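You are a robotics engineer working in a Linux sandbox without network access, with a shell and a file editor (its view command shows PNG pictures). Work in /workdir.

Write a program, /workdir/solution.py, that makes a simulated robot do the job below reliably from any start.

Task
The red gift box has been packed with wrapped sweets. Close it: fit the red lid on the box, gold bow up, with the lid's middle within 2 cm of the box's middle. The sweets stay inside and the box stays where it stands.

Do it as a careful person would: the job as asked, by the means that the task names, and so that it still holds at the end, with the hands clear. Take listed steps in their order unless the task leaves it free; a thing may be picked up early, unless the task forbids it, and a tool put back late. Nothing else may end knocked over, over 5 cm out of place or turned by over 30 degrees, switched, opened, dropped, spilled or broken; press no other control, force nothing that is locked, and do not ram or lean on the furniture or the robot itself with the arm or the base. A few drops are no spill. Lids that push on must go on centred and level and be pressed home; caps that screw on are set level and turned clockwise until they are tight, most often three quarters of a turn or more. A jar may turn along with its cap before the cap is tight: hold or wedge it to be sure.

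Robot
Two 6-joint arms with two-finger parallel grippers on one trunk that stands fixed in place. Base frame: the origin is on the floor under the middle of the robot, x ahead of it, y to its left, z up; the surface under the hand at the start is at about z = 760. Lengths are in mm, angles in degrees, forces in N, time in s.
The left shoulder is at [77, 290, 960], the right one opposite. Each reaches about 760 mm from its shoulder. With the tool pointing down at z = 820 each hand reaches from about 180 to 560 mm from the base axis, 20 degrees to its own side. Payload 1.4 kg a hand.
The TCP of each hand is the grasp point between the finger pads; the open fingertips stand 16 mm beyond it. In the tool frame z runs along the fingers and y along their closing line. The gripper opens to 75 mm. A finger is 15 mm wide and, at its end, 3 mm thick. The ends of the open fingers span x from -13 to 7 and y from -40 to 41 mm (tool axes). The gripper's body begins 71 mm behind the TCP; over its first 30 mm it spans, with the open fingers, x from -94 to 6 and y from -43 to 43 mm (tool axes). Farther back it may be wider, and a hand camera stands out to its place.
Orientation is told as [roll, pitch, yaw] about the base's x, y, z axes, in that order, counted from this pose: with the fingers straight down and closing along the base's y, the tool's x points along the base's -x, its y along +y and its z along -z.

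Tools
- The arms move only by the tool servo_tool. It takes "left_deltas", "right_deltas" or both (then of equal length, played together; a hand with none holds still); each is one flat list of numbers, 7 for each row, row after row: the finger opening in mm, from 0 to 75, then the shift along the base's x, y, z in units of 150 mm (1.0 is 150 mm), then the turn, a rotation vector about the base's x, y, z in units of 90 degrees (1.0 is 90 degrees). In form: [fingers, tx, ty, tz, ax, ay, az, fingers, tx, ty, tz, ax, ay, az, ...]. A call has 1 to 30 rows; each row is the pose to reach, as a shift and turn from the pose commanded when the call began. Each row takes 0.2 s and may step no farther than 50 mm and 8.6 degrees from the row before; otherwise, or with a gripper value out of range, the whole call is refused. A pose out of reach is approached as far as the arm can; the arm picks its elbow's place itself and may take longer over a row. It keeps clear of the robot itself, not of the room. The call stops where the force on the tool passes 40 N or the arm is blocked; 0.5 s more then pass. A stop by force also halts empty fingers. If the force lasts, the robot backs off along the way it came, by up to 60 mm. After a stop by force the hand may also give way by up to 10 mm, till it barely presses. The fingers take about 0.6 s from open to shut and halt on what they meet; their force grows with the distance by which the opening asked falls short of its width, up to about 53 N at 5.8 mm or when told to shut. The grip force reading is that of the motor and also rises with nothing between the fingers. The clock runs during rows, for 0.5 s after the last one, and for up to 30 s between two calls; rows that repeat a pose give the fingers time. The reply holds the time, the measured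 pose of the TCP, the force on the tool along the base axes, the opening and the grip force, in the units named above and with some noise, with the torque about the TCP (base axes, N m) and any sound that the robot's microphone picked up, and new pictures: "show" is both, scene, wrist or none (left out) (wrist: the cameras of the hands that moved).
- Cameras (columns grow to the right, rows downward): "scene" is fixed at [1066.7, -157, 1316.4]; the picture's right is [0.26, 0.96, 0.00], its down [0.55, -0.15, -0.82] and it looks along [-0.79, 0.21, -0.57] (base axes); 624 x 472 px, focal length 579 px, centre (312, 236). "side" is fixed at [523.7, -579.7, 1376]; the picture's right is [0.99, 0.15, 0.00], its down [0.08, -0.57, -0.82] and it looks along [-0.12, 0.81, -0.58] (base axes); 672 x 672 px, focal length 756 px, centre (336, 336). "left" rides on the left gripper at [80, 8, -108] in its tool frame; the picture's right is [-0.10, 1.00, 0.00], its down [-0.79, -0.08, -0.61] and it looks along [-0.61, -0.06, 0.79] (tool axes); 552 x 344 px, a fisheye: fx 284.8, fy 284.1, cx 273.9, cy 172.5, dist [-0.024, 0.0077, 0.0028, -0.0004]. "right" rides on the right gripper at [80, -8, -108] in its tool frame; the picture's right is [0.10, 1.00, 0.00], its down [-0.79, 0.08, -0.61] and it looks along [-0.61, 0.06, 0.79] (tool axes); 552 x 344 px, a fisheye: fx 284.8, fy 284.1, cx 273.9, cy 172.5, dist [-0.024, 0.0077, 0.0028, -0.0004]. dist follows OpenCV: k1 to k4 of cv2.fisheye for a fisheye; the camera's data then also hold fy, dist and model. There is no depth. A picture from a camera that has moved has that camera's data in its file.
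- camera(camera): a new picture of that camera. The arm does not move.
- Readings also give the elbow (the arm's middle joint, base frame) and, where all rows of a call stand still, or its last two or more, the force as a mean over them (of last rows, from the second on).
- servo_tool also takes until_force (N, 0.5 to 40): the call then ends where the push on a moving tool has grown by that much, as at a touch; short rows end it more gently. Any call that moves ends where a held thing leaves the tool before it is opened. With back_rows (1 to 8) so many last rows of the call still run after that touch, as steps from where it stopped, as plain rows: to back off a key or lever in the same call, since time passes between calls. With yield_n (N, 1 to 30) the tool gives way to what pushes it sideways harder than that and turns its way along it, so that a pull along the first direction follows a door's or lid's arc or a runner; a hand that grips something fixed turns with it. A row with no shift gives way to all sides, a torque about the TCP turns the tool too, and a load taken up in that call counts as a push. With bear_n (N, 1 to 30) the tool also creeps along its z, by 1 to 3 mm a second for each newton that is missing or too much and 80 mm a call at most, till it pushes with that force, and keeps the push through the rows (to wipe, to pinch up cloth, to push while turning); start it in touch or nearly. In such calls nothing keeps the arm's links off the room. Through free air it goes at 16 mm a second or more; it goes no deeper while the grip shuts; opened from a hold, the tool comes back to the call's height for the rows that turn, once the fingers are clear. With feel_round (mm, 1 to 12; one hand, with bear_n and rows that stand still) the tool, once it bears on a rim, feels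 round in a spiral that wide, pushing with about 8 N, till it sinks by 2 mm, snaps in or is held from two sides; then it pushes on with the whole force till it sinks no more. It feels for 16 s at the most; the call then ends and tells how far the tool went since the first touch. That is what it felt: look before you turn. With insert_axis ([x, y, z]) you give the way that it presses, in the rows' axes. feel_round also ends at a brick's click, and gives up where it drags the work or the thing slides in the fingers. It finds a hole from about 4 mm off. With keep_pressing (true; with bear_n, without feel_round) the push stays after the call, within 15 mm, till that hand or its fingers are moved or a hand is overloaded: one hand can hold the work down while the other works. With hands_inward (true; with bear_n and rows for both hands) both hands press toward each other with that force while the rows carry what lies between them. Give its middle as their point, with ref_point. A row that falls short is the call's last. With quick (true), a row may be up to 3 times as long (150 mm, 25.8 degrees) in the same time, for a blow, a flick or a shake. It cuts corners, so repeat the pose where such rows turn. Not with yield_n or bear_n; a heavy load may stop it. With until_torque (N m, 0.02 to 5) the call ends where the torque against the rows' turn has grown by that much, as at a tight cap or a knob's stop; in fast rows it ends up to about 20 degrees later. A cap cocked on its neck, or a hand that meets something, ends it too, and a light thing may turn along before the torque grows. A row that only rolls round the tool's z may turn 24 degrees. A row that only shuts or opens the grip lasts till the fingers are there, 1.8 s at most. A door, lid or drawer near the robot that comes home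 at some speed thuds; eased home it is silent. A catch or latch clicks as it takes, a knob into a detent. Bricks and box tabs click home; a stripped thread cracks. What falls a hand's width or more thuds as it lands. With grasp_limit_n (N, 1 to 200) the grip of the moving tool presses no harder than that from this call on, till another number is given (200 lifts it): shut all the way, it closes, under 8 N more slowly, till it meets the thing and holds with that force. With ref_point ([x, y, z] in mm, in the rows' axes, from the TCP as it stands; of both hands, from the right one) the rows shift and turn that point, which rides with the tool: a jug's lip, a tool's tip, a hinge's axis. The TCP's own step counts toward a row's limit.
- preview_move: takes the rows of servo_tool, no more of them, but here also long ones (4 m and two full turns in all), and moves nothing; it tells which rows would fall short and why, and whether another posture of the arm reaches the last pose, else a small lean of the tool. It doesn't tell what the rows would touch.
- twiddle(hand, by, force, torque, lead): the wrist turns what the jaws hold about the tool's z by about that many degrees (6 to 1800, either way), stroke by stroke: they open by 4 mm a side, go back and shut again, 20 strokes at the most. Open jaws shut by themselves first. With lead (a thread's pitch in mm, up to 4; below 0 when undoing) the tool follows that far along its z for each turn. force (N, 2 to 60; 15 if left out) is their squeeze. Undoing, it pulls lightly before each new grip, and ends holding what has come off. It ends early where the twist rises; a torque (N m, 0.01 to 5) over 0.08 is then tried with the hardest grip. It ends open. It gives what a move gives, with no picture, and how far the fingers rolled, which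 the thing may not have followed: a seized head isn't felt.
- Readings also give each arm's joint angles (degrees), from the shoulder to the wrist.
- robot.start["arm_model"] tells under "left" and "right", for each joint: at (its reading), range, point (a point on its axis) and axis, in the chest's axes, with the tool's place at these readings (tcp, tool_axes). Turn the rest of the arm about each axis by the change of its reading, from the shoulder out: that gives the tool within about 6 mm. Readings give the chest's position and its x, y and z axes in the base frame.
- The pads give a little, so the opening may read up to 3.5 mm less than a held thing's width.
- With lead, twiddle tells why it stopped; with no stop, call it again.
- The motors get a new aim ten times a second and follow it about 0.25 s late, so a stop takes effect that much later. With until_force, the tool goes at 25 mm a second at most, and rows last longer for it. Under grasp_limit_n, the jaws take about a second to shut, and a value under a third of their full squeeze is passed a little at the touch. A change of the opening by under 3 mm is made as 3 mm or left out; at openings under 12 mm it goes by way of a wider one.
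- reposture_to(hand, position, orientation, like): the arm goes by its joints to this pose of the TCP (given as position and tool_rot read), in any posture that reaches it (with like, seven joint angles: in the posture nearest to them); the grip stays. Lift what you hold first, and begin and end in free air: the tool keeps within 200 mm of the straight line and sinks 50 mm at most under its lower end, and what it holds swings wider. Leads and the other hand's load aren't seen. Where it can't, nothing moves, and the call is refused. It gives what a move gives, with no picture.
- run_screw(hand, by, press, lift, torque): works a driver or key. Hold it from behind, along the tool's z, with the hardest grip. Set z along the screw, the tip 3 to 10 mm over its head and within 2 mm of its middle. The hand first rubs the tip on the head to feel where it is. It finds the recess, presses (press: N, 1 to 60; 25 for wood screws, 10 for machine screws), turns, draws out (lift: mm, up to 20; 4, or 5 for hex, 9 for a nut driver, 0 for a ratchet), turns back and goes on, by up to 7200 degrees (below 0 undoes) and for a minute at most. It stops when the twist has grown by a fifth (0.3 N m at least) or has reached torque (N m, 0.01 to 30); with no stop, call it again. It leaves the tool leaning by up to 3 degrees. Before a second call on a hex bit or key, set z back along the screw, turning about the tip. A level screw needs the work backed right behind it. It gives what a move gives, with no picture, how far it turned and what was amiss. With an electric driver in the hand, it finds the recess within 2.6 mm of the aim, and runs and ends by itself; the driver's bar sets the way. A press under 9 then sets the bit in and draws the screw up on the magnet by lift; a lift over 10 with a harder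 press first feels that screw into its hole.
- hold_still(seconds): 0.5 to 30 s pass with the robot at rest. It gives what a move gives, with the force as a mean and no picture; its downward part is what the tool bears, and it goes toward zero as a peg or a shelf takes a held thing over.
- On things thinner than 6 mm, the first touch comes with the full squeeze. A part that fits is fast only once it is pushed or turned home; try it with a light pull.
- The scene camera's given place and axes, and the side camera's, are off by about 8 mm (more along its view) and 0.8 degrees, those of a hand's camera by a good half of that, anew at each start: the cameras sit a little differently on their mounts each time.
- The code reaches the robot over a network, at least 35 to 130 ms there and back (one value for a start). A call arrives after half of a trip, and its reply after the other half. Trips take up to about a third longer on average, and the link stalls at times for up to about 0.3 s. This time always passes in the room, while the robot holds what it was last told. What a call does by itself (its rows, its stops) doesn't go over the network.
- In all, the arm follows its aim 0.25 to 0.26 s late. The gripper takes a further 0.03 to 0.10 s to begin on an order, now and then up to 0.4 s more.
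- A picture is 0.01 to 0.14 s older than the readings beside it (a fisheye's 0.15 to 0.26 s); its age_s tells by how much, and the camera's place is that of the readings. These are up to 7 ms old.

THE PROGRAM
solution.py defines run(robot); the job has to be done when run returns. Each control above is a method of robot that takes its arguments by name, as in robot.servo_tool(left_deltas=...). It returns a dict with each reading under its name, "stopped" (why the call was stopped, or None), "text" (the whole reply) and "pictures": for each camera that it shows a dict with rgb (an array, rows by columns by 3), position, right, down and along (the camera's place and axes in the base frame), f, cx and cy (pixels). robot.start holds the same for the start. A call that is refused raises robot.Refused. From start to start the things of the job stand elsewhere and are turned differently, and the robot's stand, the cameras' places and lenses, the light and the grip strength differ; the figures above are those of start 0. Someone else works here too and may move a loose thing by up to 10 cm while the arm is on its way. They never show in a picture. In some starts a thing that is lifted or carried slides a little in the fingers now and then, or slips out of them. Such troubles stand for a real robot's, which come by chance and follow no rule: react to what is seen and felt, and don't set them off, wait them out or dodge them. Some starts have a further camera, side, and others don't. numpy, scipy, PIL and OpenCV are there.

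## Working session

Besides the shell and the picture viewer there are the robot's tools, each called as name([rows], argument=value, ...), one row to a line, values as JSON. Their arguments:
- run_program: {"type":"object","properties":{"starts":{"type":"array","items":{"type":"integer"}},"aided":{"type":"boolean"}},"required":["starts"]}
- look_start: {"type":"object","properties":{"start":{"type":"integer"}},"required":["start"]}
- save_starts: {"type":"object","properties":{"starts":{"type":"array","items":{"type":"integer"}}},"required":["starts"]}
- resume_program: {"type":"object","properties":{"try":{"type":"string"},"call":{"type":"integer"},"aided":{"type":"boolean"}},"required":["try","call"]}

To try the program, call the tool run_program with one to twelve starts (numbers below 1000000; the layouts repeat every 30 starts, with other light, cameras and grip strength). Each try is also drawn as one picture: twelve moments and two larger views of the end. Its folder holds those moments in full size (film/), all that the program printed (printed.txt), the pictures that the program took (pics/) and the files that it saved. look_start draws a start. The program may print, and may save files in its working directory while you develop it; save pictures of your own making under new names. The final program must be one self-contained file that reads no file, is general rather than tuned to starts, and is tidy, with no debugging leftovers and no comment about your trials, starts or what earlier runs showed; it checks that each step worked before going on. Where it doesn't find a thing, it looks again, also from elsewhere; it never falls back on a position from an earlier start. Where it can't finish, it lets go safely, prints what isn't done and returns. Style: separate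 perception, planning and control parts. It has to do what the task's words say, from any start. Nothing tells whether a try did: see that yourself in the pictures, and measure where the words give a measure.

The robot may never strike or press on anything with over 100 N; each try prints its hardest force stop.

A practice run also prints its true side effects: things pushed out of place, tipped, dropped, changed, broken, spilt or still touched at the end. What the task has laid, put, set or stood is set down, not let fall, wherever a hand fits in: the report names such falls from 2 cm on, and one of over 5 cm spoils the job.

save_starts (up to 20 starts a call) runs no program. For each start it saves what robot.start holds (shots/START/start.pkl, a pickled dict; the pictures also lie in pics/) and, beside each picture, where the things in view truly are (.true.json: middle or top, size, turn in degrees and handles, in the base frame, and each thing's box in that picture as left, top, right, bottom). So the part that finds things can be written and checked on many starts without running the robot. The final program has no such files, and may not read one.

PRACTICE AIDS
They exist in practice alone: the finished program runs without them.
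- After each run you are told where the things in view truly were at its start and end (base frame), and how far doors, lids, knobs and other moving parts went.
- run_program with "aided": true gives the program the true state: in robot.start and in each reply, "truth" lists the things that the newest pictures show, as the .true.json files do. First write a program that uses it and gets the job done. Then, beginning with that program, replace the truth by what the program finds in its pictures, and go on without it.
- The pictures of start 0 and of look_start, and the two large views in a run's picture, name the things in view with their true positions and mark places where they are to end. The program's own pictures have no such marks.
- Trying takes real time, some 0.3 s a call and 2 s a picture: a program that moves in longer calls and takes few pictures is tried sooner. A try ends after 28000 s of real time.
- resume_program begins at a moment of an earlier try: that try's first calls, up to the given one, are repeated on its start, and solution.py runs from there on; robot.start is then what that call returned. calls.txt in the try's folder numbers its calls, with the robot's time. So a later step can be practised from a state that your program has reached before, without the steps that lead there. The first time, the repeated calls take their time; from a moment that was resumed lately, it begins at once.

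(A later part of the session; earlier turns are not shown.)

```bash
cd /workdir && sed -n 420,790p solution.py
```

```text
        return
    for view in views:
        for found in search_table(shape, view, others):
            yield found, ON_TABLE
    if shape is LID and others:
        for found in search_at_box(views, others[0]):
            yield found, ANYHOW


def locate(expected, view_groups, others):
    """The thing where the pictures' edges bear it out, trying one group of views after another; or None."""
    for views in view_groups:
        likely = []
        for guess, sigma in guesses(expected, views, others):
            thing = Thing(expected.shape, guess, sigma)
            fit([thing], views, others)
            thing.pose = views[0].prior @ inverse(views[0].pose) @ thing.pose
            for view in views:      # the cameras are adjusted later, to both things at once
                view.pose = view.prior
            if thing.certainty > LIKELY and not any(map(thing.is_sunk_in, others)):
                if thing.is_beyond_doubt:
                    return thing
                likely.append(thing)
        if likely:
            return max(likely, key=lambda thing: thing.evidence)
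    return None


def aim_by_colours(view, things):
    """The pose of a camera, within its uncertainty, from which the colours match the things best."""
    random = np.random.default_rng(0)
    eye, best = view.pose[:3, 3], np.zeros((1, 6))
    for shrink in (1.0, 0.6, 0.4, 0.25, 0.15):
        steps = best[:, None] + random.normal(size=(len(best), 600 // len(best), 6)) * view.sigma * shrink
        steps = np.vstack([best, steps.reshape(-1, 6)])
        back = turn(-steps[:, 3:])
        scores = -0.004 * np.sum((steps / view.sigma) ** 2, axis=1)
        for thing in things:
            positions = np.einsum("hij,hj->hi", back, thing.pose[:3, 3] - eye - steps[:, :3]) + eye
            scores += view.likeness(thing.shape, positions, back @ thing.pose[:3, :3],
                                    [other for other in things if other is not thing])
        best = steps[np.argsort(-scores)[:10]]
    return moved(view.pose, best[0])


def align(view, things):
    """Finds the place of a camera from things already located; tells whether its picture shows them."""
    tried = []
    for start in (view.pose, aim_by_colours(view, things)):
        view.pose = start
        copies = [Thing(thing.shape, thing.pose, np.minimum(thing.sigma, 2)) for thing in things]
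        fit(copies, [view])
        tried.append((sum(copy.evidence for copy in copies), max(copy.certainty for copy in copies), view.pose))
    _, certainty, view.pose = max(tried, key=lambda result: result[0])
    return certainty > POOR


def locate_fingers(view, tool, opening):
    """Where the tool is in the axes of its own camera, from the dark fingers in the picture."""
    starts, spans = FINGER_OUTLINE[:-1], np.diff(FINGER_OUTLINE, axis=0)
    samples = [(start + span * k / count, span) for start, span in zip(starts, spans)
               for count in [int(np.ceil(length(span) / 2))] for k in np.arange(count) + 0.5]
    points, tangents = np.array(samples).transpose(1, 0, 2)
    points = np.vstack([(points + opening / 2 * Y) * [1, side, 1] for side in (1, -1)])
    tangents = np.vstack([side * unit(tangents) * [1, side, 1] for side in (1, -1)])
    points, tangents = place(tool, points), tangents @ tool[:3, :3].T
    outward = unit(view.project(points + tangents) - view.project(points))[:, ::-1] * [1, -1]
    light = np.log(cv2.GaussianBlur(view.picture["rgb"].max(axis=2).astype(np.float32), (0, 0), 0.8) + 20)

    shift = np.zeros(3)
    for step, gap in ((2.0, 3.0), (0.7, 1.5), (0.2, 1.0)):
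        shifts = shift + step * np.mgrid[-7:8, -7:8, -7:8].reshape(3, -1).T
        pixels = view.project(points + shifts[:, None])
        outside, inside = (cv2.remap(light, (pixels + k * gap * outward).astype(np.float32), None, cv2.INTER_LINEAR)
                           for k in (1, -1))
        scores = np.tanh(3 * (outside - inside)).mean(axis=1) - 1e-4 * dot(shifts, shifts)
        shift = shifts[scores.argmax()]
    return inverse(view.pose) @ moved(tool, shift)


def arm_spheres(chain, joints, opening):
    """Centres and radii of spheres that cover an arm from its shoulder to its fingertips."""
    tool, points, _ = chain.links(joints)
    links = [(centre, 45) for a, b in zip(points, points[1:]) for centre in np.linspace(a, b, 8)]
    hand = [((x, side * 20, -95), 42) for x in (-65, -20) for side in (1, -1)]
    hand += [((x, side * (opening / 2 + y), z), radius) for side in (1, -1)
             for x, y, z, radius in ((-2, 2, 6, 11), (-12, 5, -14, 19), (-25, 8, -45, 30))]
    return links + [(place(tool, np.array(centre)), radius) for centre, radius in hand]


Sight = namedtuple("Sight", "lid box tools")   # poses, None where not found; tools by hand, of those seen


class Eyes:
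    """Finds the lid, the box and the hands in all cameras together, and learns where the cameras truly are."""

    def __init__(self, start, arms):
        self.arms = arms
        self.mounts = {hand: locate_fingers(View(hand, start["pictures"][hand], HAND_CAMERA), arm.tool, arm.width)
                       for hand, arm in arms.items()}
        self.errors = {name: np.zeros(6) for name in start["pictures"]}   # from told to true place
        self.calibrated_at = {}
        self.box = None

    def is_known(self, view):
        return view.name in self.calibrated_at and near(view.told, self.calibrated_at[view.name], 4, 0.8)

    def prepare(self, name, picture):
        spheres = [sphere for arm in self.arms.values() for sphere in arm_spheres(arm.chain, arm.joints, arm.width)]
        view = View(name, picture, HAND_CAMERA if name in self.arms else FIXED_CAMERA, spheres)
        view.prior = view.pose = moved(view.told, self.errors[name])
        if self.is_known(view):
            view.sigma = np.array(KNOWN)
        return view

    def read(self, pictures, expected_lid=None, sigma=ON_TABLE):
        """What these pictures show; the lid is sought first where it is expected."""
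        views = [self.prepare(name, picture) for name, picture in pictures.items()]
        steady = [view for view in views if self.is_known(view) or view.name == "scene"]
        shaky = [view for view in views if view not in steady]
        groups = [steady] + [[view] for view in shaky]
        expected_lid, expected_box = Thing(LID, expected_lid, sigma), Thing(BOX, self.box, ON_TABLE)
        lid = locate(expected_lid, groups[:1], [] if self.box is None else [expected_box])
        box = locate(expected_box, groups, [lid] if lid else [])
        lid = lid or locate(expected_lid, groups, [box] if box else [])
        things = [thing for thing in (lid, box) if thing]
        if not things:
            return Sight(None, None, {})
        fit(things, steady)
        views = [view for view in steady if max(thing.share(view.name) for thing in things) > POOR]
        views += [view for view in shaky if align(view, things)]
        for thing in things:
            thing.support.clear()
        if views:
            fit(things, views)
        views = [view for view in views if max(thing.share(view.name) for thing in things) > LIKELY]
        for view in views:
            if not self.is_known(view):
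                self.errors[view.name], self.calibrated_at[view.name] = offset(view.pose, view.told), view.told
        lid, box = (thing.pose if thing and thing.certainty > LIKELY else None for thing in (lid, box))
        if box is not None:
            self.box = levelled(box, TABLE_Z)
        return Sight(lid, box, {view.name: view.pose @ self.mounts[view.name] for view in views
                                if view.name in self.arms})


# ---------------------------------------------------------------- planning

ELBOW, STRAIGHT_ELBOW = 2, 17.0     # the elbow's place among the joints, and its angle at full stretch
BEST_TILT, TILTS = 25, range(10, 66, 5)
SKEWS, ROLLS = (0, 15, -15, 30, -30, 45, -45), (0, 10, -10, 20, -20)
FINGERTIP_GAP = 3.0                 # between the fingertips and the top of the lid
CARRY_HEIGHT = BOX_HEIGHT + 30      # of the lid's foot over the table
DRAG_LENGTH = 80.0
CORNERS = np.array([(1, 1, 0), (-1, 1, 0), (-1, -1, 0), (1, -1, 0)])

# Outermost points of the gripper's body and of its camera, in tool axes.
HAND_POINTS = np.array([(x, y, z) for x, z in ((-94, -71), (-94, -101), (6, -71)) for y in (-43, 0, 43)]
                       + [(x, y, z) for x, z in ((50, -100), (92, -99), (110, -123)) for y in (-25, 0, 25)])

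Pinch = namedtuple("Pinch", "hand opening tool held")   # tool and held: before and after it, in the lid's axes
Drag = namedtuple("Drag", "hand opening tool pull")


class Chain:
    """An arm's six turning joints, from the robot's own model of them."""

    def __init__(self, start, hand):
        model = start["arm_model"][hand]
        chest = pose(start["chest position"], np.transpose(start["chest axes"]))
        self.turning = length(model["axis"]) > 0.5
        self.rest = np.array(model["at"])[self.turning]
        self.low, self.high = np.array(model["range"], float)[self.turning].T
        self.low[ELBOW] = STRAIGHT_ELBOW
        self.points = place(chest, np.array(model["point"])[self.turning])
        self.axes = unit(np.array(model["axis"])[self.turning] @ chest[:3, :3].T)
        self.shoulder = self.points[0]
        self.tool = chest @ pose(model["tcp"], Rotation.from_matrix(np.transpose(model["tool_axes"])).as_matrix())

    def links(self, joints):
        """The tool's pose, and each joint's point and axis."""
        frame, points, axes = np.eye(4), [], []
        for spin, point, axis in zip(turn(self.axes * (joints - self.rest)[:, None]), self.points, self.axes):
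            points.append(place(frame, point))
            axes.append(frame[:3, :3] @ axis)
            frame = frame @ pose(point - spin @ point, spin)
        return frame @ self.tool, np.array(points), np.array(axes)

    def forward(self, joints):
        return self.links(joints)[0]

    def solve(self, goal, joints):
        """The joint angles nearest to these that give the tool this pose, or None if it is out of reach."""
        for _ in range(30):
            tool, points, axes = self.links(joints)
            miss = offset(goal, tool) * [1, 1, 1, 3, 3, 3]
            if length(miss) < 0.03:
                return joints
            rates = np.vstack([np.radians(np.cross(axes, tool[:3, 3] - points)).T, 3 * axes.T])
            step = np.linalg.solve(rates.T @ rates + 0.002 * np.eye(6), rates.T @ miss)
            joints = np.clip(joints + step * min(1, 25 / np.abs(step).max()), self.low, self.high)
        return None

    def strain(self, goals):
        """0 for poses well within reach, more as a joint nears its limit, infinite beyond it."""
        joints, margin = self.rest, np.inf
        for goal in goals:
            joints = self.solve(goal, joints)
            if joints is None:
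                return np.inf
            margin = min(margin, np.min(joints - self.low), np.min(self.high - joints))
        return max(0.0, 30 - margin) ** 2 / 10

    def bearing(self, frame):
        """The compass direction from the shoulder to the frame."""
        return np.degrees(np.arctan2(frame[1, 3] - self.shoulder[1], frame[0, 3] - self.shoulder[0]))

    def span(self, frame):
        return length(frame[:2, 3] - self.shoulder[:2])


def hand_rotation(direction, tilt):
    """Fingers closing level, leaning from straight down by tilt toward the compass direction."""
    return turn(direction * Z) @ turn(-tilt * Y) @ FINGERS_DOWN


def over_lid(spot, direction, tilt):
    """The tool in the lid's axes, leaning toward direction, with its fingertips just over a spot of the top."""
    angle = np.radians(tilt)
    height = LID_HEIGHT + FINGERTIP_GAP + 16 * np.cos(angle) + 6 * np.sin(angle)
    return pose(spot, turn(direction * Z)) @ pose((-7 * np.sin(angle), 0, height), hand_rotation(0, tilt))


def plan_approach(lid, tool):
    """The way to a tool pose given in the lid's axes: well above the lid, just off its top, and there."""
    close = lid @ pose(28 * Z) @ tool
    return [moved(close, 45 * Z), close, lid @ tool]


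def lies_flat(lid):
    return slope(lid) < 4 and lid[2, 3] < TABLE_Z + 5


def distance_to_box(points, box):
    local = np.abs(place(inverse(box), points) - BOX_HEIGHT / 2 * Z)
    return length(np.maximum(local - (BOX_HALF, BOX_HALF, BOX_HEIGHT / 2), 0))


def hand_is_clear(tool, box):
    points = place(tool, HAND_POINTS)
    return points[:, 2].min() > TABLE_Z + 22 and distance_to_box(points, box).min() > 18


def lid_can_turn(lid, box, angle):
    """Whether the lid can be turned on the table by this angle without meeting the box."""
    outline = np.vstack([np.linspace(a, b, 9) for a, b in zip(CORNERS, np.roll(CORNERS, 1, 0))]) * LID_HALF
    swept = np.vstack([place(moved(lid, [0, 0, 0, 0, 0, part]), outline) for part in np.linspace(0, angle, 5)])
    return distance_to_box(swept, box).min() > 6


def plan_seat(arm, held, box, lid):
    """The quarter turn of the lid on the box that suits the hand holding it best, and its strain."""
    options = []
    for quarters in range(4):
        spin = pose(rotation=turn(90 * quarters * Z))
        tools = [box @ pose(height * Z) @ spin @ held for height in (CARRY_HEIGHT, BOX_HEIGHT - LID_DEPTH)]
        swing = length(offset(box @ spin, lid)[3:])
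        if swing < 140:
            options.append((arm.strain(tools) + 0.1 * swing if hand_is_clear(tools[1], box) else np.inf, quarters))
    strain, quarters = min(options)
    return pose(rotation=turn(90 * quarters * Z)), strain


def cheapest(options, further_cost):
    """Of (cost, option) pairs, the option that costs least with its further cost added; None if all are endless."""
    best, least = None, np.inf
    for cost, option in sorted(options, key=lambda pair: pair[0]):
        if cost >= least:
            break
        cost += further_cost(option)
        if cost < least:
            best, least = option, cost
    return best


def make_pinch(hand, end, tilt, short, skew, roll):
    """A pinch from one end of the bow, short of its knot; skew and roll are turns off square to the bow."""
    spot, opening = (short if end else -short) * X, 75.0 if abs(skew) > 30 or skew and not roll else 45.0
    root = pose(LID_HEIGHT * Z)
    rolled = root @ pose(opening / 2 * abs(np.sin(np.radians(roll))) * Z, turn(roll * X)) @ inverse(root)
    return Pinch(hand, opening, rolled @ over_lid(spot, end + skew, tilt), over_lid(spot, end, tilt))


def plan_pinch(arms, lid, box, most_strain):
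    """The easiest pinch on the bow from which the lid can be put on the box, or None.

    A far lid takes a leaning hand, or a pinch short of the knot. Fingers that close askew turn the
    lid into line with them, and fingers that close more level than a leaning lid raise its low side."""
    if lies_flat(lid):
        turns = [(skew, 0) for skew in SKEWS if not skew or lid_can_turn(lid, box, skew)]
    else:
        turns = [(skew, roll) for skew, roll in product(SKEWS, ROLLS)
                 if abs(skew) <= 30 and slope(lid @ pose(rotation=turn(roll * X))) <= slope(lid)]
    options = []
    for (hand, arm), end, tilt, short, (skew, roll) in product(arms.items(), (0, 180), TILTS, (0, 22), turns):
        pinch = make_pinch(hand, end, tilt, short, skew, roll)
        sideways = abs((heading(lid) + end + skew - arm.chain.bearing(lid) + 180) % 360 - 180)
        if sideways < 120 and (abs(skew) <= 30 or not short) and hand_is_clear(lid @ pinch.tool, box):
            options.append((abs(tilt - BEST_TILT) + (0.6 if lies_flat(lid) else 1.5) * abs(skew) + abs(roll) + short
                            + 0.5 * max(0, sideways - 45) + 0.1 * arm.chain.span(lid), pinch))

    def strain(pinch):
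        arm, lifted = arms[pinch.hand], at_carry_height(lid @ pinch.tool @ inverse(pinch.held))
        lifting = arm.strain(plan_approach(lid, pinch.tool) + [lifted @ pinch.held])
        return lifting + plan_seat(arm, pinch.held, box, lifted)[1] if lifting < most_strain else np.inf
    return cheapest(options, strain)


def plan_drag(arms, lid, box):
    """A way to draw a far lid nearer with the fingertips on a corner of its top, or None."""
    if not lies_flat(lid):
        return None
    options, centre = [], lid[:3, 3]
    room = min(distance_to_box(centre, box), np.sqrt(2) * LID_HALF + 5)
    for (hand, arm), aside, tilt, swerve in product(arms.items(), (0, 20, -20, 40, -40), TILTS, range(-75, 76, 15)):
        bearing = arm.chain.bearing(lid)
        pull = -DRAG_LENGTH * turn((bearing + swerve) * Z)[:, 0]
        spot = 35 * min(CORNERS, key=lambda corner: length(place(lid, corner) - arm.chain.shoulder))
        tool = over_lid(spot, bearing + aside - heading(lid), tilt)
        parts = (0, 0.5, 1)
        if all(hand_is_clear(moved(lid @ tool, part * pull), box) and distance_to_box(centre + part * pull, box) >= room
               for part in parts):
            options.append((0.5 * abs(tilt - BEST_TILT) + 0.3 * abs(aside) + 0.5 * arm.chain.span(moved(lid, pull)),
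                            Drag(hand, 0.0, tool, pull)))
    return cheapest(options, lambda drag: arms[drag.hand].strain(
        plan_approach(lid, drag.tool) + [moved(lid @ drag.tool, drag.pull)]))


def plan_lookout(arm, box, cameras):
    """A pose beside the box from which this hand's camera sees it, out of the way of the cameras at these places."""
    def hindrance(tool):
        joints = arm.chain.solve(tool, arm.chain.rest)
        if joints is None:
            return np.inf
        spheres = arm_spheres(arm.chain, joints, 75.0)
        hidden = [any(length(np.cross(centre - corner, unit(camera - corner))) < radius for centre, radius in spheres)
                  for camera in cameras for corner in place(box, BOX_HALF * CORNERS + BOX_HEIGHT * Z)]
        return sum(hidden) + 0.03 * arm.chain.strain([tool])

    inward = -np.sign(arm.chain.shoulder[1])
    return cheapest([(abs(direction - 85) / 20, pose(box[:3, 3] + turn(inward * direction * Z) @ (-235, 0, 175),
                                                     hand_rotation(inward * direction, 30)))
                     for direction in (85, 70, 55, 100, 115)], hindrance)


def plan_fitting(box, spin, corner):
    """Poses of the lid that hook one of its corners over the box and let the rest follow.

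    The lid starts tipped and wide of that corner, so neither need be exact. It sinks, slides until its
    skirt meets the box there, sinks on like a pair of shears and comes level."""
    def lid_at(wide, height, tip):
        tipped = pose(wide * corner + (BOX_HEIGHT + height) * Z, turn(tip * np.cross(Z, corner)))
        return box @ tipped @ spin
    return [lid_at(*step) for step in ((6, 22, 5), (6, 2, 5), (-3.5, 1, 5), (-3.5, -10, 4.5), (-2, -18, 0))]


def plan_survey(hand, direction):
    """A high pose from which this hand's camera looks over the table, turned outward by direction."""
    side = 1 if hand == "left" else -1
    return pose((370, side * 220, TABLE_Z + 250), hand_rotation(side * direction, 15))
```

```bash
cd /workdir && sed -n 790,1107p solution.py
```

```text
def corners_from(point, box):
    return sorted(CORNERS, key=lambda corner: length(place(box, corner) - point))


def at_carry_height(lid):
    return levelled(lid, TABLE_Z + CARRY_HEIGHT)


def rests_on(lid, box):
    """Whether the lid is over the box's middle and no higher than its rim."""
    foot = offset(lid, box)
    return length(foot[:2]) < 20 and foot[2] < BOX_HEIGHT + 5


def is_started(lid, box):
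    """Whether the lid's skirt is over the box's rim all round."""
    feet = place(inverse(box) @ lid, LID_HALF * CORNERS)
    return length(feet.mean(0)[:2]) < 8 and feet[:, 2].max() < BOX_HEIGHT - 3


def is_closed(lid, box):
    """Whether the lid is centred on the box, level and all the way down."""
    feet = place(inverse(box) @ lid, LID_HALF * CORNERS)
    return is_started(lid, box) and np.abs(feet[:, 2] - (BOX_HEIGHT - LID_DEPTH)).max() < 6


# ---------------------------------------------------------------- control

JOINT_SLACK = np.array([0.2, 0.7, 0.5, 0.45, 0.45, 0.25])   # by which friction holds a moving joint back
MOST_LEAD = 2.5
ROW_UNITS = np.repeat([150.0, 90.0], 3)
GRIP_FORCE = 35
EMPTY_WIDTH, BOW_WIDTH = 3.0, 12.0     # the most that empty fingers read when shut, and the least with the bow


class Arm:
    """Moves one hand to poses as the cameras see them, leading each joint by what holds it back."""

    def __init__(self, robot, hand):
        self.robot, self.hand = robot, hand
        self.chain = Chain(robot.start, hand)
        self.bias = np.zeros(6)                              # from the tool's pose as read to its pose as seen
        self.leads = np.array([-JOINT_SLACK, JOINT_SLACK])   # for joints turning down and up
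        self.note(robot.start)
        self.aim, self.opening = self.chain.tool, 75.0       # as last commanded

    def note(self, reply):
        position, angles, joints, self.width = (reply[f"{self.hand}_{key}"] for key in
                                                ("position", "tool_rot", "joint angles", "grip_width"))
        self.tool = pose(position, Rotation.from_euler("xyz", angles, degrees=True).as_matrix() @ FINGERS_DOWN)
        self.joints = self.nearest(self.tool, np.array(joints)[self.chain.turning])

    def nearest(self, frame, joints):
        solved = self.chain.solve(frame, joints)
        return joints if solved is None else solved

    @property
    def seen(self):
        return moved(self.tool, self.bias)

    @property
    def holds_something(self):
        return self.opening == 0 and self.width > EMPTY_WIDTH

    @property
    def holds_bow(self):
        return self.opening == 0 and self.width > BOW_WIDTH

    def strain(self, goals):
        return self.chain.strain([moved(goal, -self.bias) for goal in goals])

    def play(self, aims, **options):
        """Commands the poses one after another; False if the robot stopped or fell short on the way."""
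        aims = subdivide(self.aim, aims, 45, 8)
        for first in range(0, len(aims), 30):
            part = aims[first:first + 30]
            rows = [np.r_[self.opening, offset(aim, self.aim) / ROW_UNITS] for aim in part]
            try:
                reply = self.robot.servo_tool(**{f"{self.hand}_deltas": np.ravel(rows).tolist()}, **options)
            except self.robot.Refused:
                return False
            self.note(reply)
            if reply["stopped"] or "out of reach" in reply["text"]:
                self.aim = self.tool
                return False
            self.aim = part[-1]
        return True

    def move(self, *goals, step=25.0, touching=False):
        """Goes straight through the goals, by step mm a row at most; False if it did not get there.

        What the joints then lack in free air corrects their leads."""
        joints = turned_at = before = self.joints
        lead, aims = self.nearest(self.aim, joints) - joints, []
        *path, last = [self.tool] + subdivide(self.tool, [moved(goal, -self.bias) for goal in goals],
                                              step, min(5, step / 3))
        for target in path[1:] + subdivide(path[-1], [last], 4, 1.3):      # easing in, so that no joint overshoots
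            joints = self.nearest(target, joints)
            moving = np.abs(joints - turned_at) > 0.08
            lead = np.where(moving, np.where(joints > turned_at, self.leads[1], self.leads[0]), lead)
            turned_at = np.where(moving, joints, turned_at)
            aims.append(self.chain.forward(joints + lead))
        if not self.play(aims + aims[-1:]):
            return False
        if not touching:
            for row, sign in zip(self.leads, (-1, 1)):
                went = (lead == row) & (sign * (self.joints - before) > -0.1)
                row[went] = np.clip(lead + 0.7 * (joints - self.joints), -MOST_LEAD, MOST_LEAD)[went]
        return near(self.chain.forward(joints), last, 1, 1)

    def settle(self, goal, step, tolerance=2.5):
        """Moves to the goal and makes up for what the readings still lack."""
        for _ in range(3):
            if not self.move(goal, step=step):
                return False
            if near(self.seen, goal, tolerance, 1.2):
                break
        return True

    def grip(self, opening, force=GRIP_FORCE):
        self.opening = opening
        self.play([self.aim] * 2, grasp_limit_n=force)


# ---------------------------------------------------------------- the job

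ROUNDS, DRAGS = 12, 4          # the most tries at the whole job, and of them at drawing the lid nearer
EASY_STRAIN = 15.0
HOME_PRESS, DRAG_PRESS = 10.0, 20.0    # how far beyond what it touches a soft arm is sent, to press on it


class Setback(Exception):
    """A step did not work: the hand lets go, and the job starts over from a new look."""


class Job:
    """Runs the steps, and looks after each to see whether it worked."""

    def __init__(self, robot):
        self.robot = robot
        self.arms = {hand: Arm(robot, hand) for hand in ("left", "right")}
        self.eyes = Eyes(robot.start, self.arms)
        self.worker = None          # the arm that is at the lid
        self.held = None            # its tool in the axes of the lid, while it holds that
        self.taken_from = None      # where the lid lay before
        self.drags = 0
        self.take_in(robot.start["pictures"])

    def close_box(self):
        """Gives None once the closed box has been seen with the hands clear, or else what went wrong last."""
        trouble = "it did not stay on"
        for _ in range(ROUNDS):
            if not self.find_things():
                return "the lid or the box cannot be found"
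            if is_closed(self.lid, self.box):
                return None
            plan = self.choose()
            if plan is None:
                return "neither hand reaches the bow"
            try:
                self.approach(plan)
                if isinstance(plan, Drag):
                    self.drag(plan)
                else:
                    self.pick_up(plan)
                    self.put_on()
            except Setback as setback:
                trouble = str(setback)
                self.put_back()
            self.let_go()
            self.look(self.lid)
        return None if self.find_things() and is_closed(self.lid, self.box) else trouble

    def choose(self):
        plan = plan_pinch(self.arms, self.lid, self.box, EASY_STRAIN)
        if plan is None and self.drags < DRAGS:
            plan = plan_drag(self.arms, self.lid, self.box)
        return plan or plan_pinch(self.arms, self.lid, self.box, np.inf)

    def take_in(self, pictures, expected=None, sigma=ON_TABLE):
        self.lid, self.box, tools = self.eyes.read(pictures, expected, sigma)
        for hand, tool in tools.items():
            self.arms[hand].bias = offset(tool, self.arms[hand].tool)
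        return self.lid is not None and self.box is not None

    def look(self, expected):
        """Takes new pictures with all cameras; tells whether they show both the lid and the box."""
        reply = self.robot.hold_still(seconds=0.5)
        for arm in self.arms.values():
            arm.note(reply)
        pictures = {name: self.robot.camera(camera=name)["pictures"][name] for name in self.robot.start["pictures"]}
        if self.held is not None:
            return self.take_in(pictures, expected, IN_THE_HAND)
        return self.take_in(pictures, expected, ON_TABLE if expected is None or lies_flat(expected) else ANYHOW)

    def look_closely(self, expected):
        if not (self.look(expected) or self.look(expected)):
            raise Setback("the lid or the box went out of sight")

    def find_things(self):
        """Looks from other places, if need be, until both the lid and the box are seen."""
        for direction in (-20, 10, 40, -45):
            if self.lid is not None and self.box is not None:
                break
            for hand, arm in self.arms.items():
                arm.move(plan_survey(hand, direction))
            self.look(self.lid)
        return self.lid is not None and self.box is not None

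    def approach(self, plan):
        """Brings the fingertips down to the lid, steering by their camera, while the other hand watches."""
        for hand, arm in self.arms.items():
            if hand != plan.hand:
                self.stand_by(arm)
        self.worker = arm = self.arms[plan.hand]
        arm.opening, lid, box = plan.opening, self.lid, self.box
        for stage in (0, 1, 1, 1):
            over = plan_approach(self.lid, plan.tool)[stage]
            if stage and near(arm.seen, over, 12, 3):
                break
            if not arm.move(over, step=12 if stage else 25):
                raise Setback("the hand did not get over the lid")
            self.look_closely(self.lid)
            if not (near(self.lid, lid, 20, 10) and near(self.box, box, 20, 180)):
                raise Setback("the lid or the box was moved")
        if not arm.settle(self.lid @ plan.tool, step=6):
            raise Setback("the hand did not get down to the lid")

    def drag(self, plan):
        self.drags += 1
        pressing = moved(self.lid @ plan.tool, -(FINGERTIP_GAP + DRAG_PRESS) * Z)
        self.worker.move(pressing, moved(pressing, plan.pull), step=8, touching=True)

    def pick_up(self, plan):
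        arm = self.worker
        arm.grip(0)
        if not arm.holds_bow:
            raise Setback("the fingers missed the bow")
        self.held = plan.held
        self.taken_from = self.carried
        self.carry(at_carry_height(self.carried), step=15)
        self.check_load()

    @property
    def carried(self):
        return self.worker.seen @ inverse(self.held)

    def carry(self, *lids, **options):
        self.worker.move(*(lid @ self.held for lid in lids), **options)
        if not self.worker.holds_bow:
            raise Setback("the lid slipped out of the fingers")

    def check_load(self):
        """Sees where the lid is from the box, and how it now sits in the fingers."""
        self.look_closely(self.carried)
        held = inverse(self.lid) @ self.worker.seen
        if not (self.worker.holds_bow and near(held, self.held, 40, 180)):
            raise Setback("the lid slipped out of the fingers")
        self.held = held

    def put_on(self):
        """Fits the lid on and presses it home; where it catches on the rim, lifts it and tries another corner."""
        for attempt in range(4):
            spin, strain = plan_seat(self.worker, self.held, self.box, self.lid)
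            if strain == np.inf:
                raise Setback("the hand did not reach the box")
            corner = corners_from(self.worker.chain.shoulder, self.box)[(0, 1, 0, 2)[attempt]]
            for _ in range(4):
                self.carry(plan_fitting(self.box, spin, corner)[0], step=20)
                self.check_load()
                hover, hooked, *way_down = plan_fitting(self.box, spin, corner)
                if near(self.lid, hover, 12, 3):
                    break
            home = self.box @ pose((BOX_HEIGHT - LID_DEPTH - HOME_PRESS) * Z) @ spin
            self.worker.settle(hooked @ self.held, step=5)
            self.carry(*way_down, step=3, touching=True)
            self.check_load()
            for _ in range(2):
                if is_started(self.lid, self.box):
                    self.carry(home, step=4, touching=True)
                    self.check_load()
                    if is_closed(self.lid, self.box):
                        return
            self.carry(at_carry_height(self.lid), step=8)
            self.check_load()
        raise Setback("the lid kept catching on the rim")

    def put_back(self):
        """Sets a lid that hangs in the fingers down where it came from, unless it already rests on the box."""
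        if self.held is not None and self.worker.holds_something and not rests_on(self.carried, self.eyes.box):
            lids = at_carry_height(self.carried), at_carry_height(self.taken_from), self.taken_from
            self.worker.move(*(lid @ self.held for lid in lids), step=12, touching=True)
            self.lid = self.taken_from

    def let_go(self):
        """Opens the fingers if they are on something, and takes the hand up and away."""
        arm, self.held = self.worker, None
        if arm.holds_something:
            arm.grip(min(75.0, arm.width + 28))
        above = moved(arm.seen, max(10, TABLE_Z + 165 - arm.seen[2, 3]) * Z)
        arm.move(above, step=15)
        arm.opening = 75.0
        self.stand_by(arm)

    def stand_by(self, arm):
        """Takes a hand to its lookout beside the box, unless it is about there."""
        cameras = [picture["position"] for name, picture in self.robot.start["pictures"].items()
                   if name not in self.arms]
        lookout = plan_lookout(arm, self.eyes.box, np.array(cameras))
        if lookout is not None and not near(arm.seen, lookout, 70, 18):
            arm.move(lookout)


def run(robot):
    trouble = Job(robot).close_box()
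    print(f"Not done: the lid is not on the box; {trouble}." if trouble else "Done: the lid is seated on the box.")
```

run_program(starts=[210,211,212,213,214,215,216,217,218,219,220,234])

```text
start 210: the program ran to its end; ended at 55 s after 54 calls; force stops 0; side effects: none; picture: runs/019_start210/film.png
truly, at the start (base frame, mm): box lid middle [624.0, 67.0, 786.0], turned 142.0 degrees; gift box middle [440.0, 0.0, 791.0], turned -90.0 degrees; wrapped sweet middle [401.0, 15.0, 772.0], turned -90.0 degrees; wrapped sweet middle [453.0, 15.0, 772.0], turned -90.0 degrees; wrapped sweet middle [427.0, -15.0, 772.0], turned -90.0 degrees; wrapped sweet middle [479.0, -15.0, 772.0], turned -90.0 degrees
truly, at the end (base frame, mm): box lid middle [443.0, -2.0, 822.0], turned 179.0 degrees; gift box middle [443.0, -3.0, 791.0], turned -90.0 degrees; glue gun switch middle [706.0, -251.0, 782.0], turned to 12.0 degrees (shut -12.0, open 12.0); hot glue stick middle [747.0, -257.0, 834.0], turned 11.0 degrees; glitter bauble middle [749.0, -163.0, 775.0], turned 41.0 degrees; glue gun trigger middle [764.0, -254.0, 788.0], turned to -0.0 degrees (shut 0.0, open 20.0); glue gun middle [758.0, -255.0, 800.0], turned 11.0 degrees; wooden star middle [772.0, -144.0, 765.0], turned -170.0 degrees; glue gun cord middle [696.0, -487.0, 766.0]; frosted craft berry middle [788.0, -88.0, 768.0], turned -104.0 degrees; gold fir sprig middle [813.0, 70.0, 834.0], turned -138.0 degrees; frosted craft berry middle [809.0, -123.0, 768.0], turned -29.0 degrees
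truly, parts that move: glue gun switch turns from -12 (shut) to 12 (open) degrees: 12 at the start, 12 to 12 on the way, 12 at the end; glue gun trigger turns from 0 (shut) to 20 (open) degrees: -0 at the start, -0 to -0 on the way, -0 at the end
Done: the lid is seated on the box.

start 211: the program ran to its end; ended at 55 s after 48 calls; force stops 0; side effects: none; picture: runs/019_start211/film.png
truly, at the start (base frame, mm): box lid middle [613.0, 67.0, 786.0], turned 62.0 degrees; gift box middle [440.0, 0.0, 791.0], turned -90.0 degrees; wrapped sweet middle [427.0, -15.0, 772.0], turned -90.0 degrees; wrapped sweet middle [401.0, 15.0, 772.0], turned -90.0 degrees; wrapped sweet middle [453.0, 15.0, 772.0], turned -90.0 degrees; wrapped sweet middle [479.0, -15.0, 772.0], turned -90.0 degrees
truly, at the end (base frame, mm): box lid middle [444.0, -3.0, 822.0], turned 90.0 degrees; gift box middle [445.0, -4.0, 791.0], turned -90.0 degrees; glue gun switch middle [706.0, -251.0, 782.0], turned to 12.0 degrees (shut -12.0, open 12.0); hot glue stick middle [747.0, -257.0, 834.0], turned 11.0 degrees; glitter bauble middle [749.0, -163.0, 775.0], turned 41.0 degrees; glue gun trigger middle [764.0, -254.0, 788.0], turned to -0.0 degrees (shut 0.0, open 20.0); glue gun middle [758.0, -255.0, 800.0], turned 11.0 degrees; wooden star middle [772.0, -144.0, 765.0], turned -170.0 degrees; glue gun cord middle [696.0, -487.0, 766.0]; frosted craft berry middle [788.0, -89.0, 768.0], turned -104.0 degrees; glue gun stand middle [819.0, -243.0, 767.0], turned to -0.0 degrees (shut 55.0, open 0.0); frosted craft berry middle [809.0, -123.0, 768.0], turned -29.0 degrees; gold fir sprig middle [813.0, 69.0, 834.0], turned -138.0 degrees; glitter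 bauble middle [809.0, -78.0, 775.0], turned 173.0 degrees; wooden star middle [815.0, -104.0, 765.0], turned -158.0 degrees
truly, parts that move: glue gun switch turns from -12 (shut) to 12 (open) degrees: 12 at the start, 12 to 12 on the way, 12 at the end; glue gun trigger turns from 0 (shut) to 20 (open) degrees: -0 at the start, -0 to -0 on the way, -0 at the end; glue gun stand turns from 55 (shut) to 0 (open) degrees: -0 at the start, -0 to -0 on the way, -0 at the end
Done: the lid is seated on the box.

start 212: the program ran to its end; ended at 54 s after 49 calls; force stops 0; side effects: none; picture: runs/019_start212/film.png
truly, at the start (base frame, mm): box lid middle [610.0, 17.0, 786.0], turned 100.0 degrees; gift box middle [390.0, -50.0, 791.0], turned -90.0 degrees; wrapped sweet middle [377.0, -65.0, 772.0], turned -90.0 degrees; wrapped sweet middle [351.0, -35.0, 772.0], turned -90.0 degrees; wrapped sweet middle [403.0, -35.0, 772.0], turned -90.0 degrees; wrapped sweet middle [429.0, -65.0, 772.0], turned -90.0 degrees; glue gun switch middle [656.0, -301.0, 782.0], turned to 12.0 degrees (shut -12.0, open 12.0); glitter bauble middle [699.0, -213.0, 775.0], turned 41.0 degrees; hot glue stick middle [697.0, -307.0, 834.0], turned 11.0 degrees
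truly, at the end (base frame, mm): box lid middle [391.0, -51.0, 822.0], turned 90.0 degrees; gift box middle [392.0, -51.0, 791.0], turned -90.0 degrees; glue gun switch middle [656.0, -301.0, 782.0], turned to 12.0 degrees (shut -12.0, open 12.0); hot glue stick middle [697.0, -307.0, 834.0], turned 11.0 degrees; glitter bauble middle [699.0, -213.0, 775.0], turned 41.0 degrees; glue gun trigger middle [714.0, -304.0, 788.0], turned to -0.0 degrees (shut 0.0, open 20.0); glue gun middle [708.0, -305.0, 800.0], turned 11.0 degrees; wooden star middle [722.0, -194.0, 765.0], turned -170.0 degrees; glue gun cord middle [646.0, -537.0, 766.0]; frosted craft berry middle [738.0, -139.0, 768.0], turned -104.0 degrees; glue gun stand middle [769.0, -293.0, 767.0], turned to -0.0 degrees (shut 55.0, open 0.0); frosted craft berry middle [759.0, -173.0, 768.0], turned -29.0 degrees
truly, parts that move: glue gun switch turns from -12 (shut) to 12 (open) degrees: 12 at the start, 12 to 12 on the way, 12 at the end; glue gun trigger turns from 0 (shut) to 20 (open) degrees: -0 at the start, -0 to -0 on the way, -0 at the end; glue gun stand turns from 55 (shut) to 0 (open) degrees: -0 at the start, -0 to -0 on the way, -0 at the end
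Done: the lid is seated on the box.

start 213: the program ran to its end; ended at 60 s after 51 calls; force stops 0; side effects: none; picture: runs/019_start213/film.png
truly, at the start (base frame, mm): box lid middle [646.0, 169.0, 786.0], turned -69.0 degrees; gift box middle [440.0, 50.0, 791.0], turned -90.0 degrees; wrapped sweet middle [427.0, 35.0, 772.0], turned -90.0 degrees; wrapped sweet middle [401.0, 65.0, 772.0], turned -90.0 degrees; wrapped sweet middle [479.0, 35.0, 772.0], turned -90.0 degrees; wrapped sweet middle [453.0, 65.0, 772.0], turned -90.0 degrees; glue gun switch middle [706.0, -201.0, 782.0], turned to 12.0 degrees (shut -12.0, open 12.0)
truly, at the end (base frame, mm): box lid middle [442.0, 48.0, 822.0], turned -90.0 degrees; gift box middle [443.0, 48.0, 791.0], turned -90.0 degrees; glue gun switch middle [706.0, -201.0, 782.0], turned to 12.0 degrees (shut -12.0, open 12.0); hot glue stick middle [747.0, -207.0, 834.0], turned 11.0 degrees; glitter bauble middle [749.0, -113.0, 775.0], turned 41.0 degrees; glue gun trigger middle [764.0, -204.0, 788.0], turned to -0.0 degrees (shut 0.0, open 20.0); glue gun middle [758.0, -205.0, 800.0], turned 11.0 degrees; gold fir sprig middle [813.0, 119.0, 834.0], turned -138.0 degrees
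truly, parts that move: glue gun switch turns from -12 (shut) to 12 (open) degrees: 12 at the start, 12 to 12 on the way, 12 at the end; glue gun trigger turns from 0 (shut) to 20 (open) degrees: -0 at the start, -0 to -0 on the way, -0 at the end
Done: the lid is seated on the box.

start 214: the program ran to its end; ended at 68 s after 49 calls; force stops 0; side effects: none; picture: runs/019_start214/film.png
truly, at the start (base frame, mm): box lid middle [729.0, 70.0, 786.0], turned 9.0 degrees; gift box middle [490.0, -50.0, 791.0], turned -90.0 degrees; wrapped sweet middle [451.0, -35.0, 772.0], turned -90.0 degrees; wrapped sweet middle [477.0, -65.0, 772.0], turned -90.0 degrees; wrapped sweet middle [503.0, -35.0, 772.0], turned -90.0 degrees; wrapped sweet middle [529.0, -65.0, 772.0], turned -90.0 degrees
truly, at the end (base frame, mm): box lid middle [494.0, -56.0, 822.0], turned 0.0 degrees; gift box middle [494.0, -58.0, 791.0], turned -90.0 degrees; glue gun switch middle [756.0, -301.0, 782.0], turned to 12.0 degrees (shut -12.0, open 12.0); hot glue stick middle [797.0, -307.0, 834.0], turned 11.0 degrees; glitter bauble middle [799.0, -213.0, 775.0], turned 41.0 degrees; glue gun feed collar middle [821.0, -302.0, 822.0], slid to -0.0 (shut 0.0, open 4.0); glue gun trigger middle [814.0, -304.0, 788.0], turned to -0.0 degrees (shut 0.0, open 20.0); glue gun middle [808.0, -305.0, 800.0], turned 11.0 degrees
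truly, parts that move: right table drawer slides from 0 (shut) to 320 (open) mm: 0 at the start, 0 to 0 on the way, 0 at the end; glue gun switch turns from -12 (shut) to 12 (open) degrees: 12 at the start, 12 to 12 on the way, 12 at the end; glue gun feed collar slides from 0 (shut) to 4 (open) mm: -0 at the start, -0 to -0 on the way, -0 at the end; glue gun trigger turns from 0 (shut) to 20 (open) degrees: -0 at the start, -0 to -0 on the way, -0 at the end
Done: the lid is seated on the box.

start 215: the program ran to its end; ended at 72 s after 68 calls; force stops 0; side effects: none; picture: runs/019_start215/film.png
truly, at the start (base frame, mm): box lid middle [660.0, 141.0, 786.0], turned -7.0 degrees; gift box middle [490.0, 50.0, 791.0], turned -90.0 degrees; wrapped sweet middle [451.0, 65.0, 772.0], turned -90.0 degrees; wrapped sweet middle [477.0, 35.0, 772.0], turned -90.0 degrees; wrapped sweet middle [503.0, 65.0, 772.0], turned -90.0 degrees; wrapped sweet middle [529.0, 35.0, 772.0], turned -90.0 degrees
truly, at the end (base frame, mm): box lid middle [494.0, 49.0, 822.0], turned -1.0 degrees; gift box middle [493.0, 48.0, 791.0], turned -90.0 degrees; glue gun switch middle [756.0, -201.0, 782.0], turned to 12.0 degrees (shut -12.0, open 12.0); hot glue stick middle [797.0, -207.0, 834.0], turned 11.0 degrees; glitter bauble middle [799.0, -113.0, 775.0], turned 41.0 degrees; glue gun trigger middle [814.0, -204.0, 788.0], turned to -0.0 degrees (shut 0.0, open 20.0); glue gun middle [808.0, -205.0, 800.0], turned 11.0 degrees; wooden star middle [822.0, -94.0, 765.0], turned -170.0 degrees; glue gun cord middle [746.0, -437.0, 766.0]; frosted craft berry middle [838.0, -38.0, 768.0], turned -104.0 degrees; glue gun stand middle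 [869.0, -193.0, 767.0], turned to -0.0 degrees (shut 55.0, open 0.0); frosted craft berry middle [859.0, -73.0, 768.0], turned -29.0 degrees
truly, parts that move: glue gun switch turns from -12 (shut) to 12 (open) degrees: 12 at the start, 12 to 12 on the way, 12 at the end; right table drawer slides from 0 (shut) to 320 (open) mm: 0 at the start, 0 to 0 on the way, 0 at the end; glue gun trigger turns from 0 (shut) to 20 (open) degrees: -0 at the start, -0 to -0 on the way, -0 at the end; glue gun stand turns from 55 (shut) to 0 (open) degrees: -0 at the start, -0 to -0 on the way, -0 at the end
Done: the lid is seated on the box.

start 216: the program ran to its end; ended at 54 s after 49 calls; force stops 0; side effects: none; picture: runs/019_start216/film.png
truly, at the start (base frame, mm): box lid middle [629.0, 66.0, 786.0], turned -34.0 degrees; gift box middle [440.0, 0.0, 791.0], turned -90.0 degrees; wrapped sweet middle [427.0, -15.0, 772.0], turned -90.0 degrees; wrapped sweet middle [401.0, 15.0, 772.0], turned -90.0 degrees; wrapped sweet middle [453.0, 15.0, 772.0], turned -90.0 degrees; wrapped sweet middle [479.0, -15.0, 772.0], turned -90.0 degrees
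truly, at the end (base frame, mm): box lid middle [441.0, -2.0, 822.0], turned 0.0 degrees; gift box middle [441.0, -1.0, 791.0], turned -90.0 degrees; glue gun switch middle [706.0, -251.0, 782.0], turned to 12.0 degrees (shut -12.0, open 12.0); hot glue stick middle [747.0, -257.0, 834.0], turned 11.0 degrees; glitter bauble middle [749.0, -163.0, 775.0], turned 41.0 degrees; glue gun trigger middle [764.0, -254.0, 788.0], turned to -0.0 degrees (shut 0.0, open 20.0); glue gun middle [758.0, -255.0, 800.0], turned 11.0 degrees; wooden star middle [772.0, -144.0, 765.0], turned -170.0 degrees; glue gun cord middle [696.0, -487.0, 766.0]; frosted craft berry middle [788.0, -88.0, 768.0], turned -104.0 degrees; frosted craft berry middle [809.0, -123.0, 768.0], turned -29.0 degrees; glitter bauble middle [809.0, -77.0, 775.0], turned 173.0 degrees; wooden star middle [815.0, -104.0, 765.0], turned -158.0 degrees
truly, parts that move: glue gun switch turns from -12 (shut) to 12 (open) degrees: 12 at the start, 12 to 12 on the way, 12 at the end; right table drawer slides from 0 (shut) to 320 (open) mm: 0 at the start, 0 to 0 on the way, 0 at the end; glue gun trigger turns from 0 (shut) to 20 (open) degrees: -0 at the start, -0 to -0 on the way, -0 at the end
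Done: the lid is seated on the box.

start 217: the program ran to its end; ended at 51 s after 49 calls; force stops 0; side effects: none; picture: runs/019_start217/film.png
truly, at the start (base frame, mm): box lid middle [559.0, 16.0, 786.0], turned -74.0 degrees; gift box middle [390.0, 0.0, 791.0], turned -90.0 degrees; wrapped sweet middle [351.0, 15.0, 772.0], turned -90.0 degrees; wrapped sweet middle [403.0, 15.0, 772.0], turned -90.0 degrees; wrapped sweet middle [377.0, -15.0, 772.0], turned -90.0 degrees; wrapped sweet middle [429.0, -15.0, 772.0], turned -90.0 degrees; glue gun switch middle [656.0, -251.0, 782.0], turned to 12.0 degrees (shut -12.0, open 12.0); hot glue stick middle [697.0, -257.0, 834.0], turned 11.0 degrees; glitter bauble middle [699.0, -163.0, 775.0], turned 41.0 degrees
truly, at the end (base frame, mm): box lid middle [391.0, -3.0, 822.0], turned -91.0 degrees; gift box middle [392.0, -2.0, 791.0], turned -90.0 degrees; glue gun switch middle [656.0, -251.0, 782.0], turned to 12.0 degrees (shut -12.0, open 12.0); hot glue stick middle [697.0, -257.0, 834.0], turned 11.0 degrees; glitter bauble middle [699.0, -163.0, 775.0], turned 41.0 degrees; glue gun trigger middle [714.0, -254.0, 788.0], turned to -0.0 degrees (shut 0.0, open 20.0); glue gun middle [708.0, -255.0, 800.0], turned 11.0 degrees; wooden star middle [722.0, -144.0, 765.0], turned -170.0 degrees; glue gun cord middle [646.0, -487.0, 766.0]; frosted craft berry middle [738.0, -88.0, 768.0], turned -104.0 degrees; glue gun stand middle [769.0, -243.0, 767.0], turned to -0.0 degrees (shut 55.0, open 0.0); frosted craft berry middle [759.0, -123.0, 768.0], turned -29.0 degrees; glitter bauble middle [759.0, -77.0, 775.0], turned 173.0 degrees
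truly, parts that move: glue gun switch turns from -12 (shut) to 12 (open) degrees: 12 at the start, 12 to 12 on the way, 12 at the end; glue gun trigger turns from 0 (shut) to 20 (open) degrees: -0 at the start, -0 to -0 on the way, -0 at the end; glue gun stand turns from 55 (shut) to 0 (open) degrees: -0 at the start, -0 to -0 on the way, -0 at the end
Done: the lid is seated on the box.

start 218: the program ran to its end; ended at 59 s after 48 calls; force stops 0; side effects: none; picture: runs/019_start218/film.png
truly, at the start (base frame, mm): box lid middle [606.0, 59.0, 786.0], turned 63.0 degrees; gift box middle [440.0, -50.0, 791.0], turned -90.0 degrees; wrapped sweet middle [401.0, -35.0, 772.0], turned -90.0 degrees; wrapped sweet middle [427.0, -65.0, 772.0], turned -90.0 degrees; wrapped sweet middle [453.0, -35.0, 772.0], turned -90.0 degrees; wrapped sweet middle [479.0, -65.0, 772.0], turned -90.0 degrees; left table drawer middle [538.0, 340.0, 670.0], slid to 0.0 (shut 0.0, open 320.0)
truly, at the end (base frame, mm): box lid middle [446.0, -55.0, 822.0], turned 90.0 degrees; gift box middle [445.0, -55.0, 791.0], turned -90.0 degrees; glue gun switch middle [706.0, -301.0, 782.0], turned to 12.0 degrees (shut -12.0, open 12.0); hot glue stick middle [747.0, -307.0, 834.0], turned 11.0 degrees; glitter bauble middle [749.0, -213.0, 775.0], turned 41.0 degrees; glue gun trigger middle [764.0, -304.0, 788.0], turned to -0.0 degrees (shut 0.0, open 20.0); glue gun middle [758.0, -305.0, 800.0], turned 11.0 degrees; wooden star middle [772.0, -194.0, 765.0], turned -170.0 degrees; glue gun cord middle [696.0, -537.0, 766.0]; frosted craft berry middle [788.0, -139.0, 768.0], turned -104.0 degrees; glue gun stand middle [819.0, -293.0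, 767.0], turned to -0.0 degrees (shut 55.0, open 0.0); frosted craft berry middle [809.0, -173.0, 768.0], turned -29.0 degrees; gold fir sprig middle [813.0, 19.0, 834.0], turned -138.0 degrees
truly, parts that move: left table drawer slides from 0 (shut) to 320 (open) mm: 0 at the start, 0 to 0 on the way, 0 at the end; right table drawer slides from 0 (shut) to 320 (open) mm: 0 at the start, 0 to 0 on the way, 0 at the end; glue gun trigger turns from 0 (shut) to 20 (open) degrees: -0 at the start, -0 to -0 on the way, -0 at the end; glue gun switch turns from -12 (shut) to 12 (open) degrees: 12 at the start, 12 to 12 on the way, 12 at the end; glue gun stand turns from 55 (shut) to 0 (open) degrees: -0 at the start, -0 to -0 on the way, -0 at the end
Done: the lid is seated on the box.

start 219: the program ran to its end; ended at 126 s after 105 calls; force stops 0; side effects: none; picture: runs/019_start219/film.png
truly, at the start (base frame, mm): box lid middle [665.0, 54.0, 786.0], turned 69.0 degrees; gift box middle [490.0, 0.0, 791.0], turned -90.0 degrees; wrapped sweet middle [451.0, 15.0, 772.0], turned -90.0 degrees; wrapped sweet middle [477.0, -15.0, 772.0], turned -90.0 degrees; wrapped sweet middle [503.0, 15.0, 772.0], turned -90.0 degrees; wrapped sweet middle [529.0, -15.0, 772.0], turned -90.0 degrees
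truly, at the end (base frame, mm): box lid middle [495.0, -4.0, 822.0], turned 0.0 degrees; gift box middle [496.0, -5.0, 791.0], turned -91.0 degrees; glue gun switch middle [756.0, -251.0, 782.0], turned to 12.0 degrees (shut -12.0, open 12.0); hot glue stick middle [797.0, -257.0, 834.0], turned 11.0 degrees; glitter bauble middle [799.0, -163.0, 775.0], turned 41.0 degrees; glue gun trigger middle [814.0, -254.0, 788.0], turned to -0.0 degrees (shut 0.0, open 20.0); glue gun middle [808.0, -255.0, 800.0], turned 11.0 degrees; gold fir sprig middle [863.0, 70.0, 834.0], turned -138.0 degrees
truly, parts that move: right table drawer slides from 0 (shut) to 320 (open) mm: 0 at the start, 0 to 0 on the way, 0 at the end; glue gun switch turns from -12 (shut) to 12 (open) degrees: 12 at the start, 12 to 12 on the way, 12 at the end; glue gun trigger turns from 0 (shut) to 20 (open) degrees: -0 at the start, -0 to -0 on the way, -0 at the end
Done: the lid is seated on the box.

start 220: the program ran to its end; ended at 53 s after 48 calls; force stops 0; side effects: none; picture: runs/019_start220/film.png
truly, at the start (base frame, mm): box lid middle [616.0, -14.0, 786.0], turned 24.0 degrees; gift box middle [440.0, -50.0, 791.0], turned -90.0 degrees; wrapped sweet middle [427.0, -65.0, 772.0], turned -90.0 degrees; wrapped sweet middle [401.0, -35.0, 772.0], turned -90.0 degrees; wrapped sweet middle [479.0, -65.0, 772.0], turned -90.0 degrees; wrapped sweet middle [453.0, -35.0, 772.0], turned -90.0 degrees; glue gun switch middle [706.0, -301.0, 782.0], turned to 12.0 degrees (shut -12.0, open 12.0); hot glue stick middle [747.0, -307.0, 834.0], turned 11.0 degrees; glitter bauble middle [749.0, -213.0, 775.0], turned 41.0 degrees
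truly, at the end (base frame, mm): box lid middle [445.0, -49.0, 822.0], turned 90.0 degrees; gift box middle [445.0, -48.0, 791.0], turned -90.0 degrees; glue gun switch middle [706.0, -301.0, 782.0], turned to 12.0 degrees (shut -12.0, open 12.0); hot glue stick middle [747.0, -307.0, 834.0], turned 11.0 degrees; glitter bauble middle [749.0, -213.0, 775.0], turned 41.0 degrees; glue gun trigger middle [764.0, -304.0, 788.0], turned to -0.0 degrees (shut 0.0, open 20.0); glue gun middle [758.0, -305.0, 800.0], turned 11.0 degrees; wooden star middle [772.0, -194.0, 765.0], turned -170.0 degrees; glue gun cord middle [696.0, -537.0, 766.0]; frosted craft berry middle [788.0, -139.0, 768.0], turned -104.0 degrees; glue gun stand middle [819.0, -293.0, 767.0], turned to -0.0 degrees (shut 55.0, open 0.0); frosted craft berry middle [809.0, -173.0, 768.0], turned -29.0 degrees; gold fir sprig middle [813.0, 19.0, 834.0], turned -138.0 degrees; glitter bauble middle [809.0, -128.0, 775.0], turned 173.0 degrees; wooden star middle [815.0, -154.0, 765.0], turned -158.0 degrees
truly, parts that move: glue gun switch turns from -12 (shut) to 12 (open) degrees: 12 at the start, 12 to 12 on the way, 12 at the end; glue gun trigger turns from 0 (shut) to 20 (open) degrees: -0 at the start, -0 to -0 on the way, -0 at the end; glue gun stand turns from 55 (shut) to 0 (open) degrees: -0 at the start, -0 to -0 on the way, -0 at the end
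Done: the lid is seated on the box.

start 234: the program ran to its end; ended at 58 s after 57 calls; force stops 0; side effects: none; picture: runs/019_start234/film.png
truly, at the start (base frame, mm): box lid middle [605.0, 55.0, 786.0], turned -134.0 degrees; gift box middle [440.0, 0.0, 791.0], turned -90.0 degrees; wrapped sweet middle [427.0, -15.0, 772.0], turned -90.0 degrees; wrapped sweet middle [401.0, 15.0, 772.0], turned -90.0 degrees; wrapped sweet middle [453.0, 15.0, 772.0], turned -90.0 degrees; wrapped sweet middle [479.0, -15.0, 772.0], turned -90.0 degrees
truly, at the end (base frame, mm): box lid middle [445.0, 1.0, 822.0], turned -90.0 degrees; gift box middle [444.0, 1.0, 791.0], turned -90.0 degrees; glue gun switch middle [706.0, -251.0, 782.0], turned to 12.0 degrees (shut -12.0, open 12.0); hot glue stick middle [747.0, -257.0, 834.0], turned 11.0 degrees; glitter bauble middle [749.0, -163.0, 775.0], turned 41.0 degrees; glue gun trigger middle [764.0, -254.0, 788.0], turned to -0.0 degrees (shut 0.0, open 20.0); glue gun middle [758.0, -255.0, 800.0], turned 11.0 degrees; wooden star middle [772.0, -144.0, 765.0], turned -170.0 degrees; glue gun cord middle [696.0, -487.0, 766.0]; frosted craft berry middle [788.0, -89.0, 768.0], turned -104.0 degrees; glue gun stand middle [819.0, -243.0, 767.0], turned to -0.0 degrees (shut 55.0, open 0.0); frosted craft berry middle [809.0, -123.0, 768.0], turned -29.0 degrees
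truly, parts that move: glue gun switch turns from -12 (shut) to 12 (open) degrees: 12 at the start, 12 to 12 on the way, 12 at the end; glue gun trigger turns from 0 (shut) to 20 (open) degrees: -0 at the start, -0 to -0 on the way, -0 at the end; glue gun stand turns from 55 (shut) to 0 (open) degrees: -0 at the start, -0 to -0 on the way, -0 at the end
Done: the lid is seated on the box.
```

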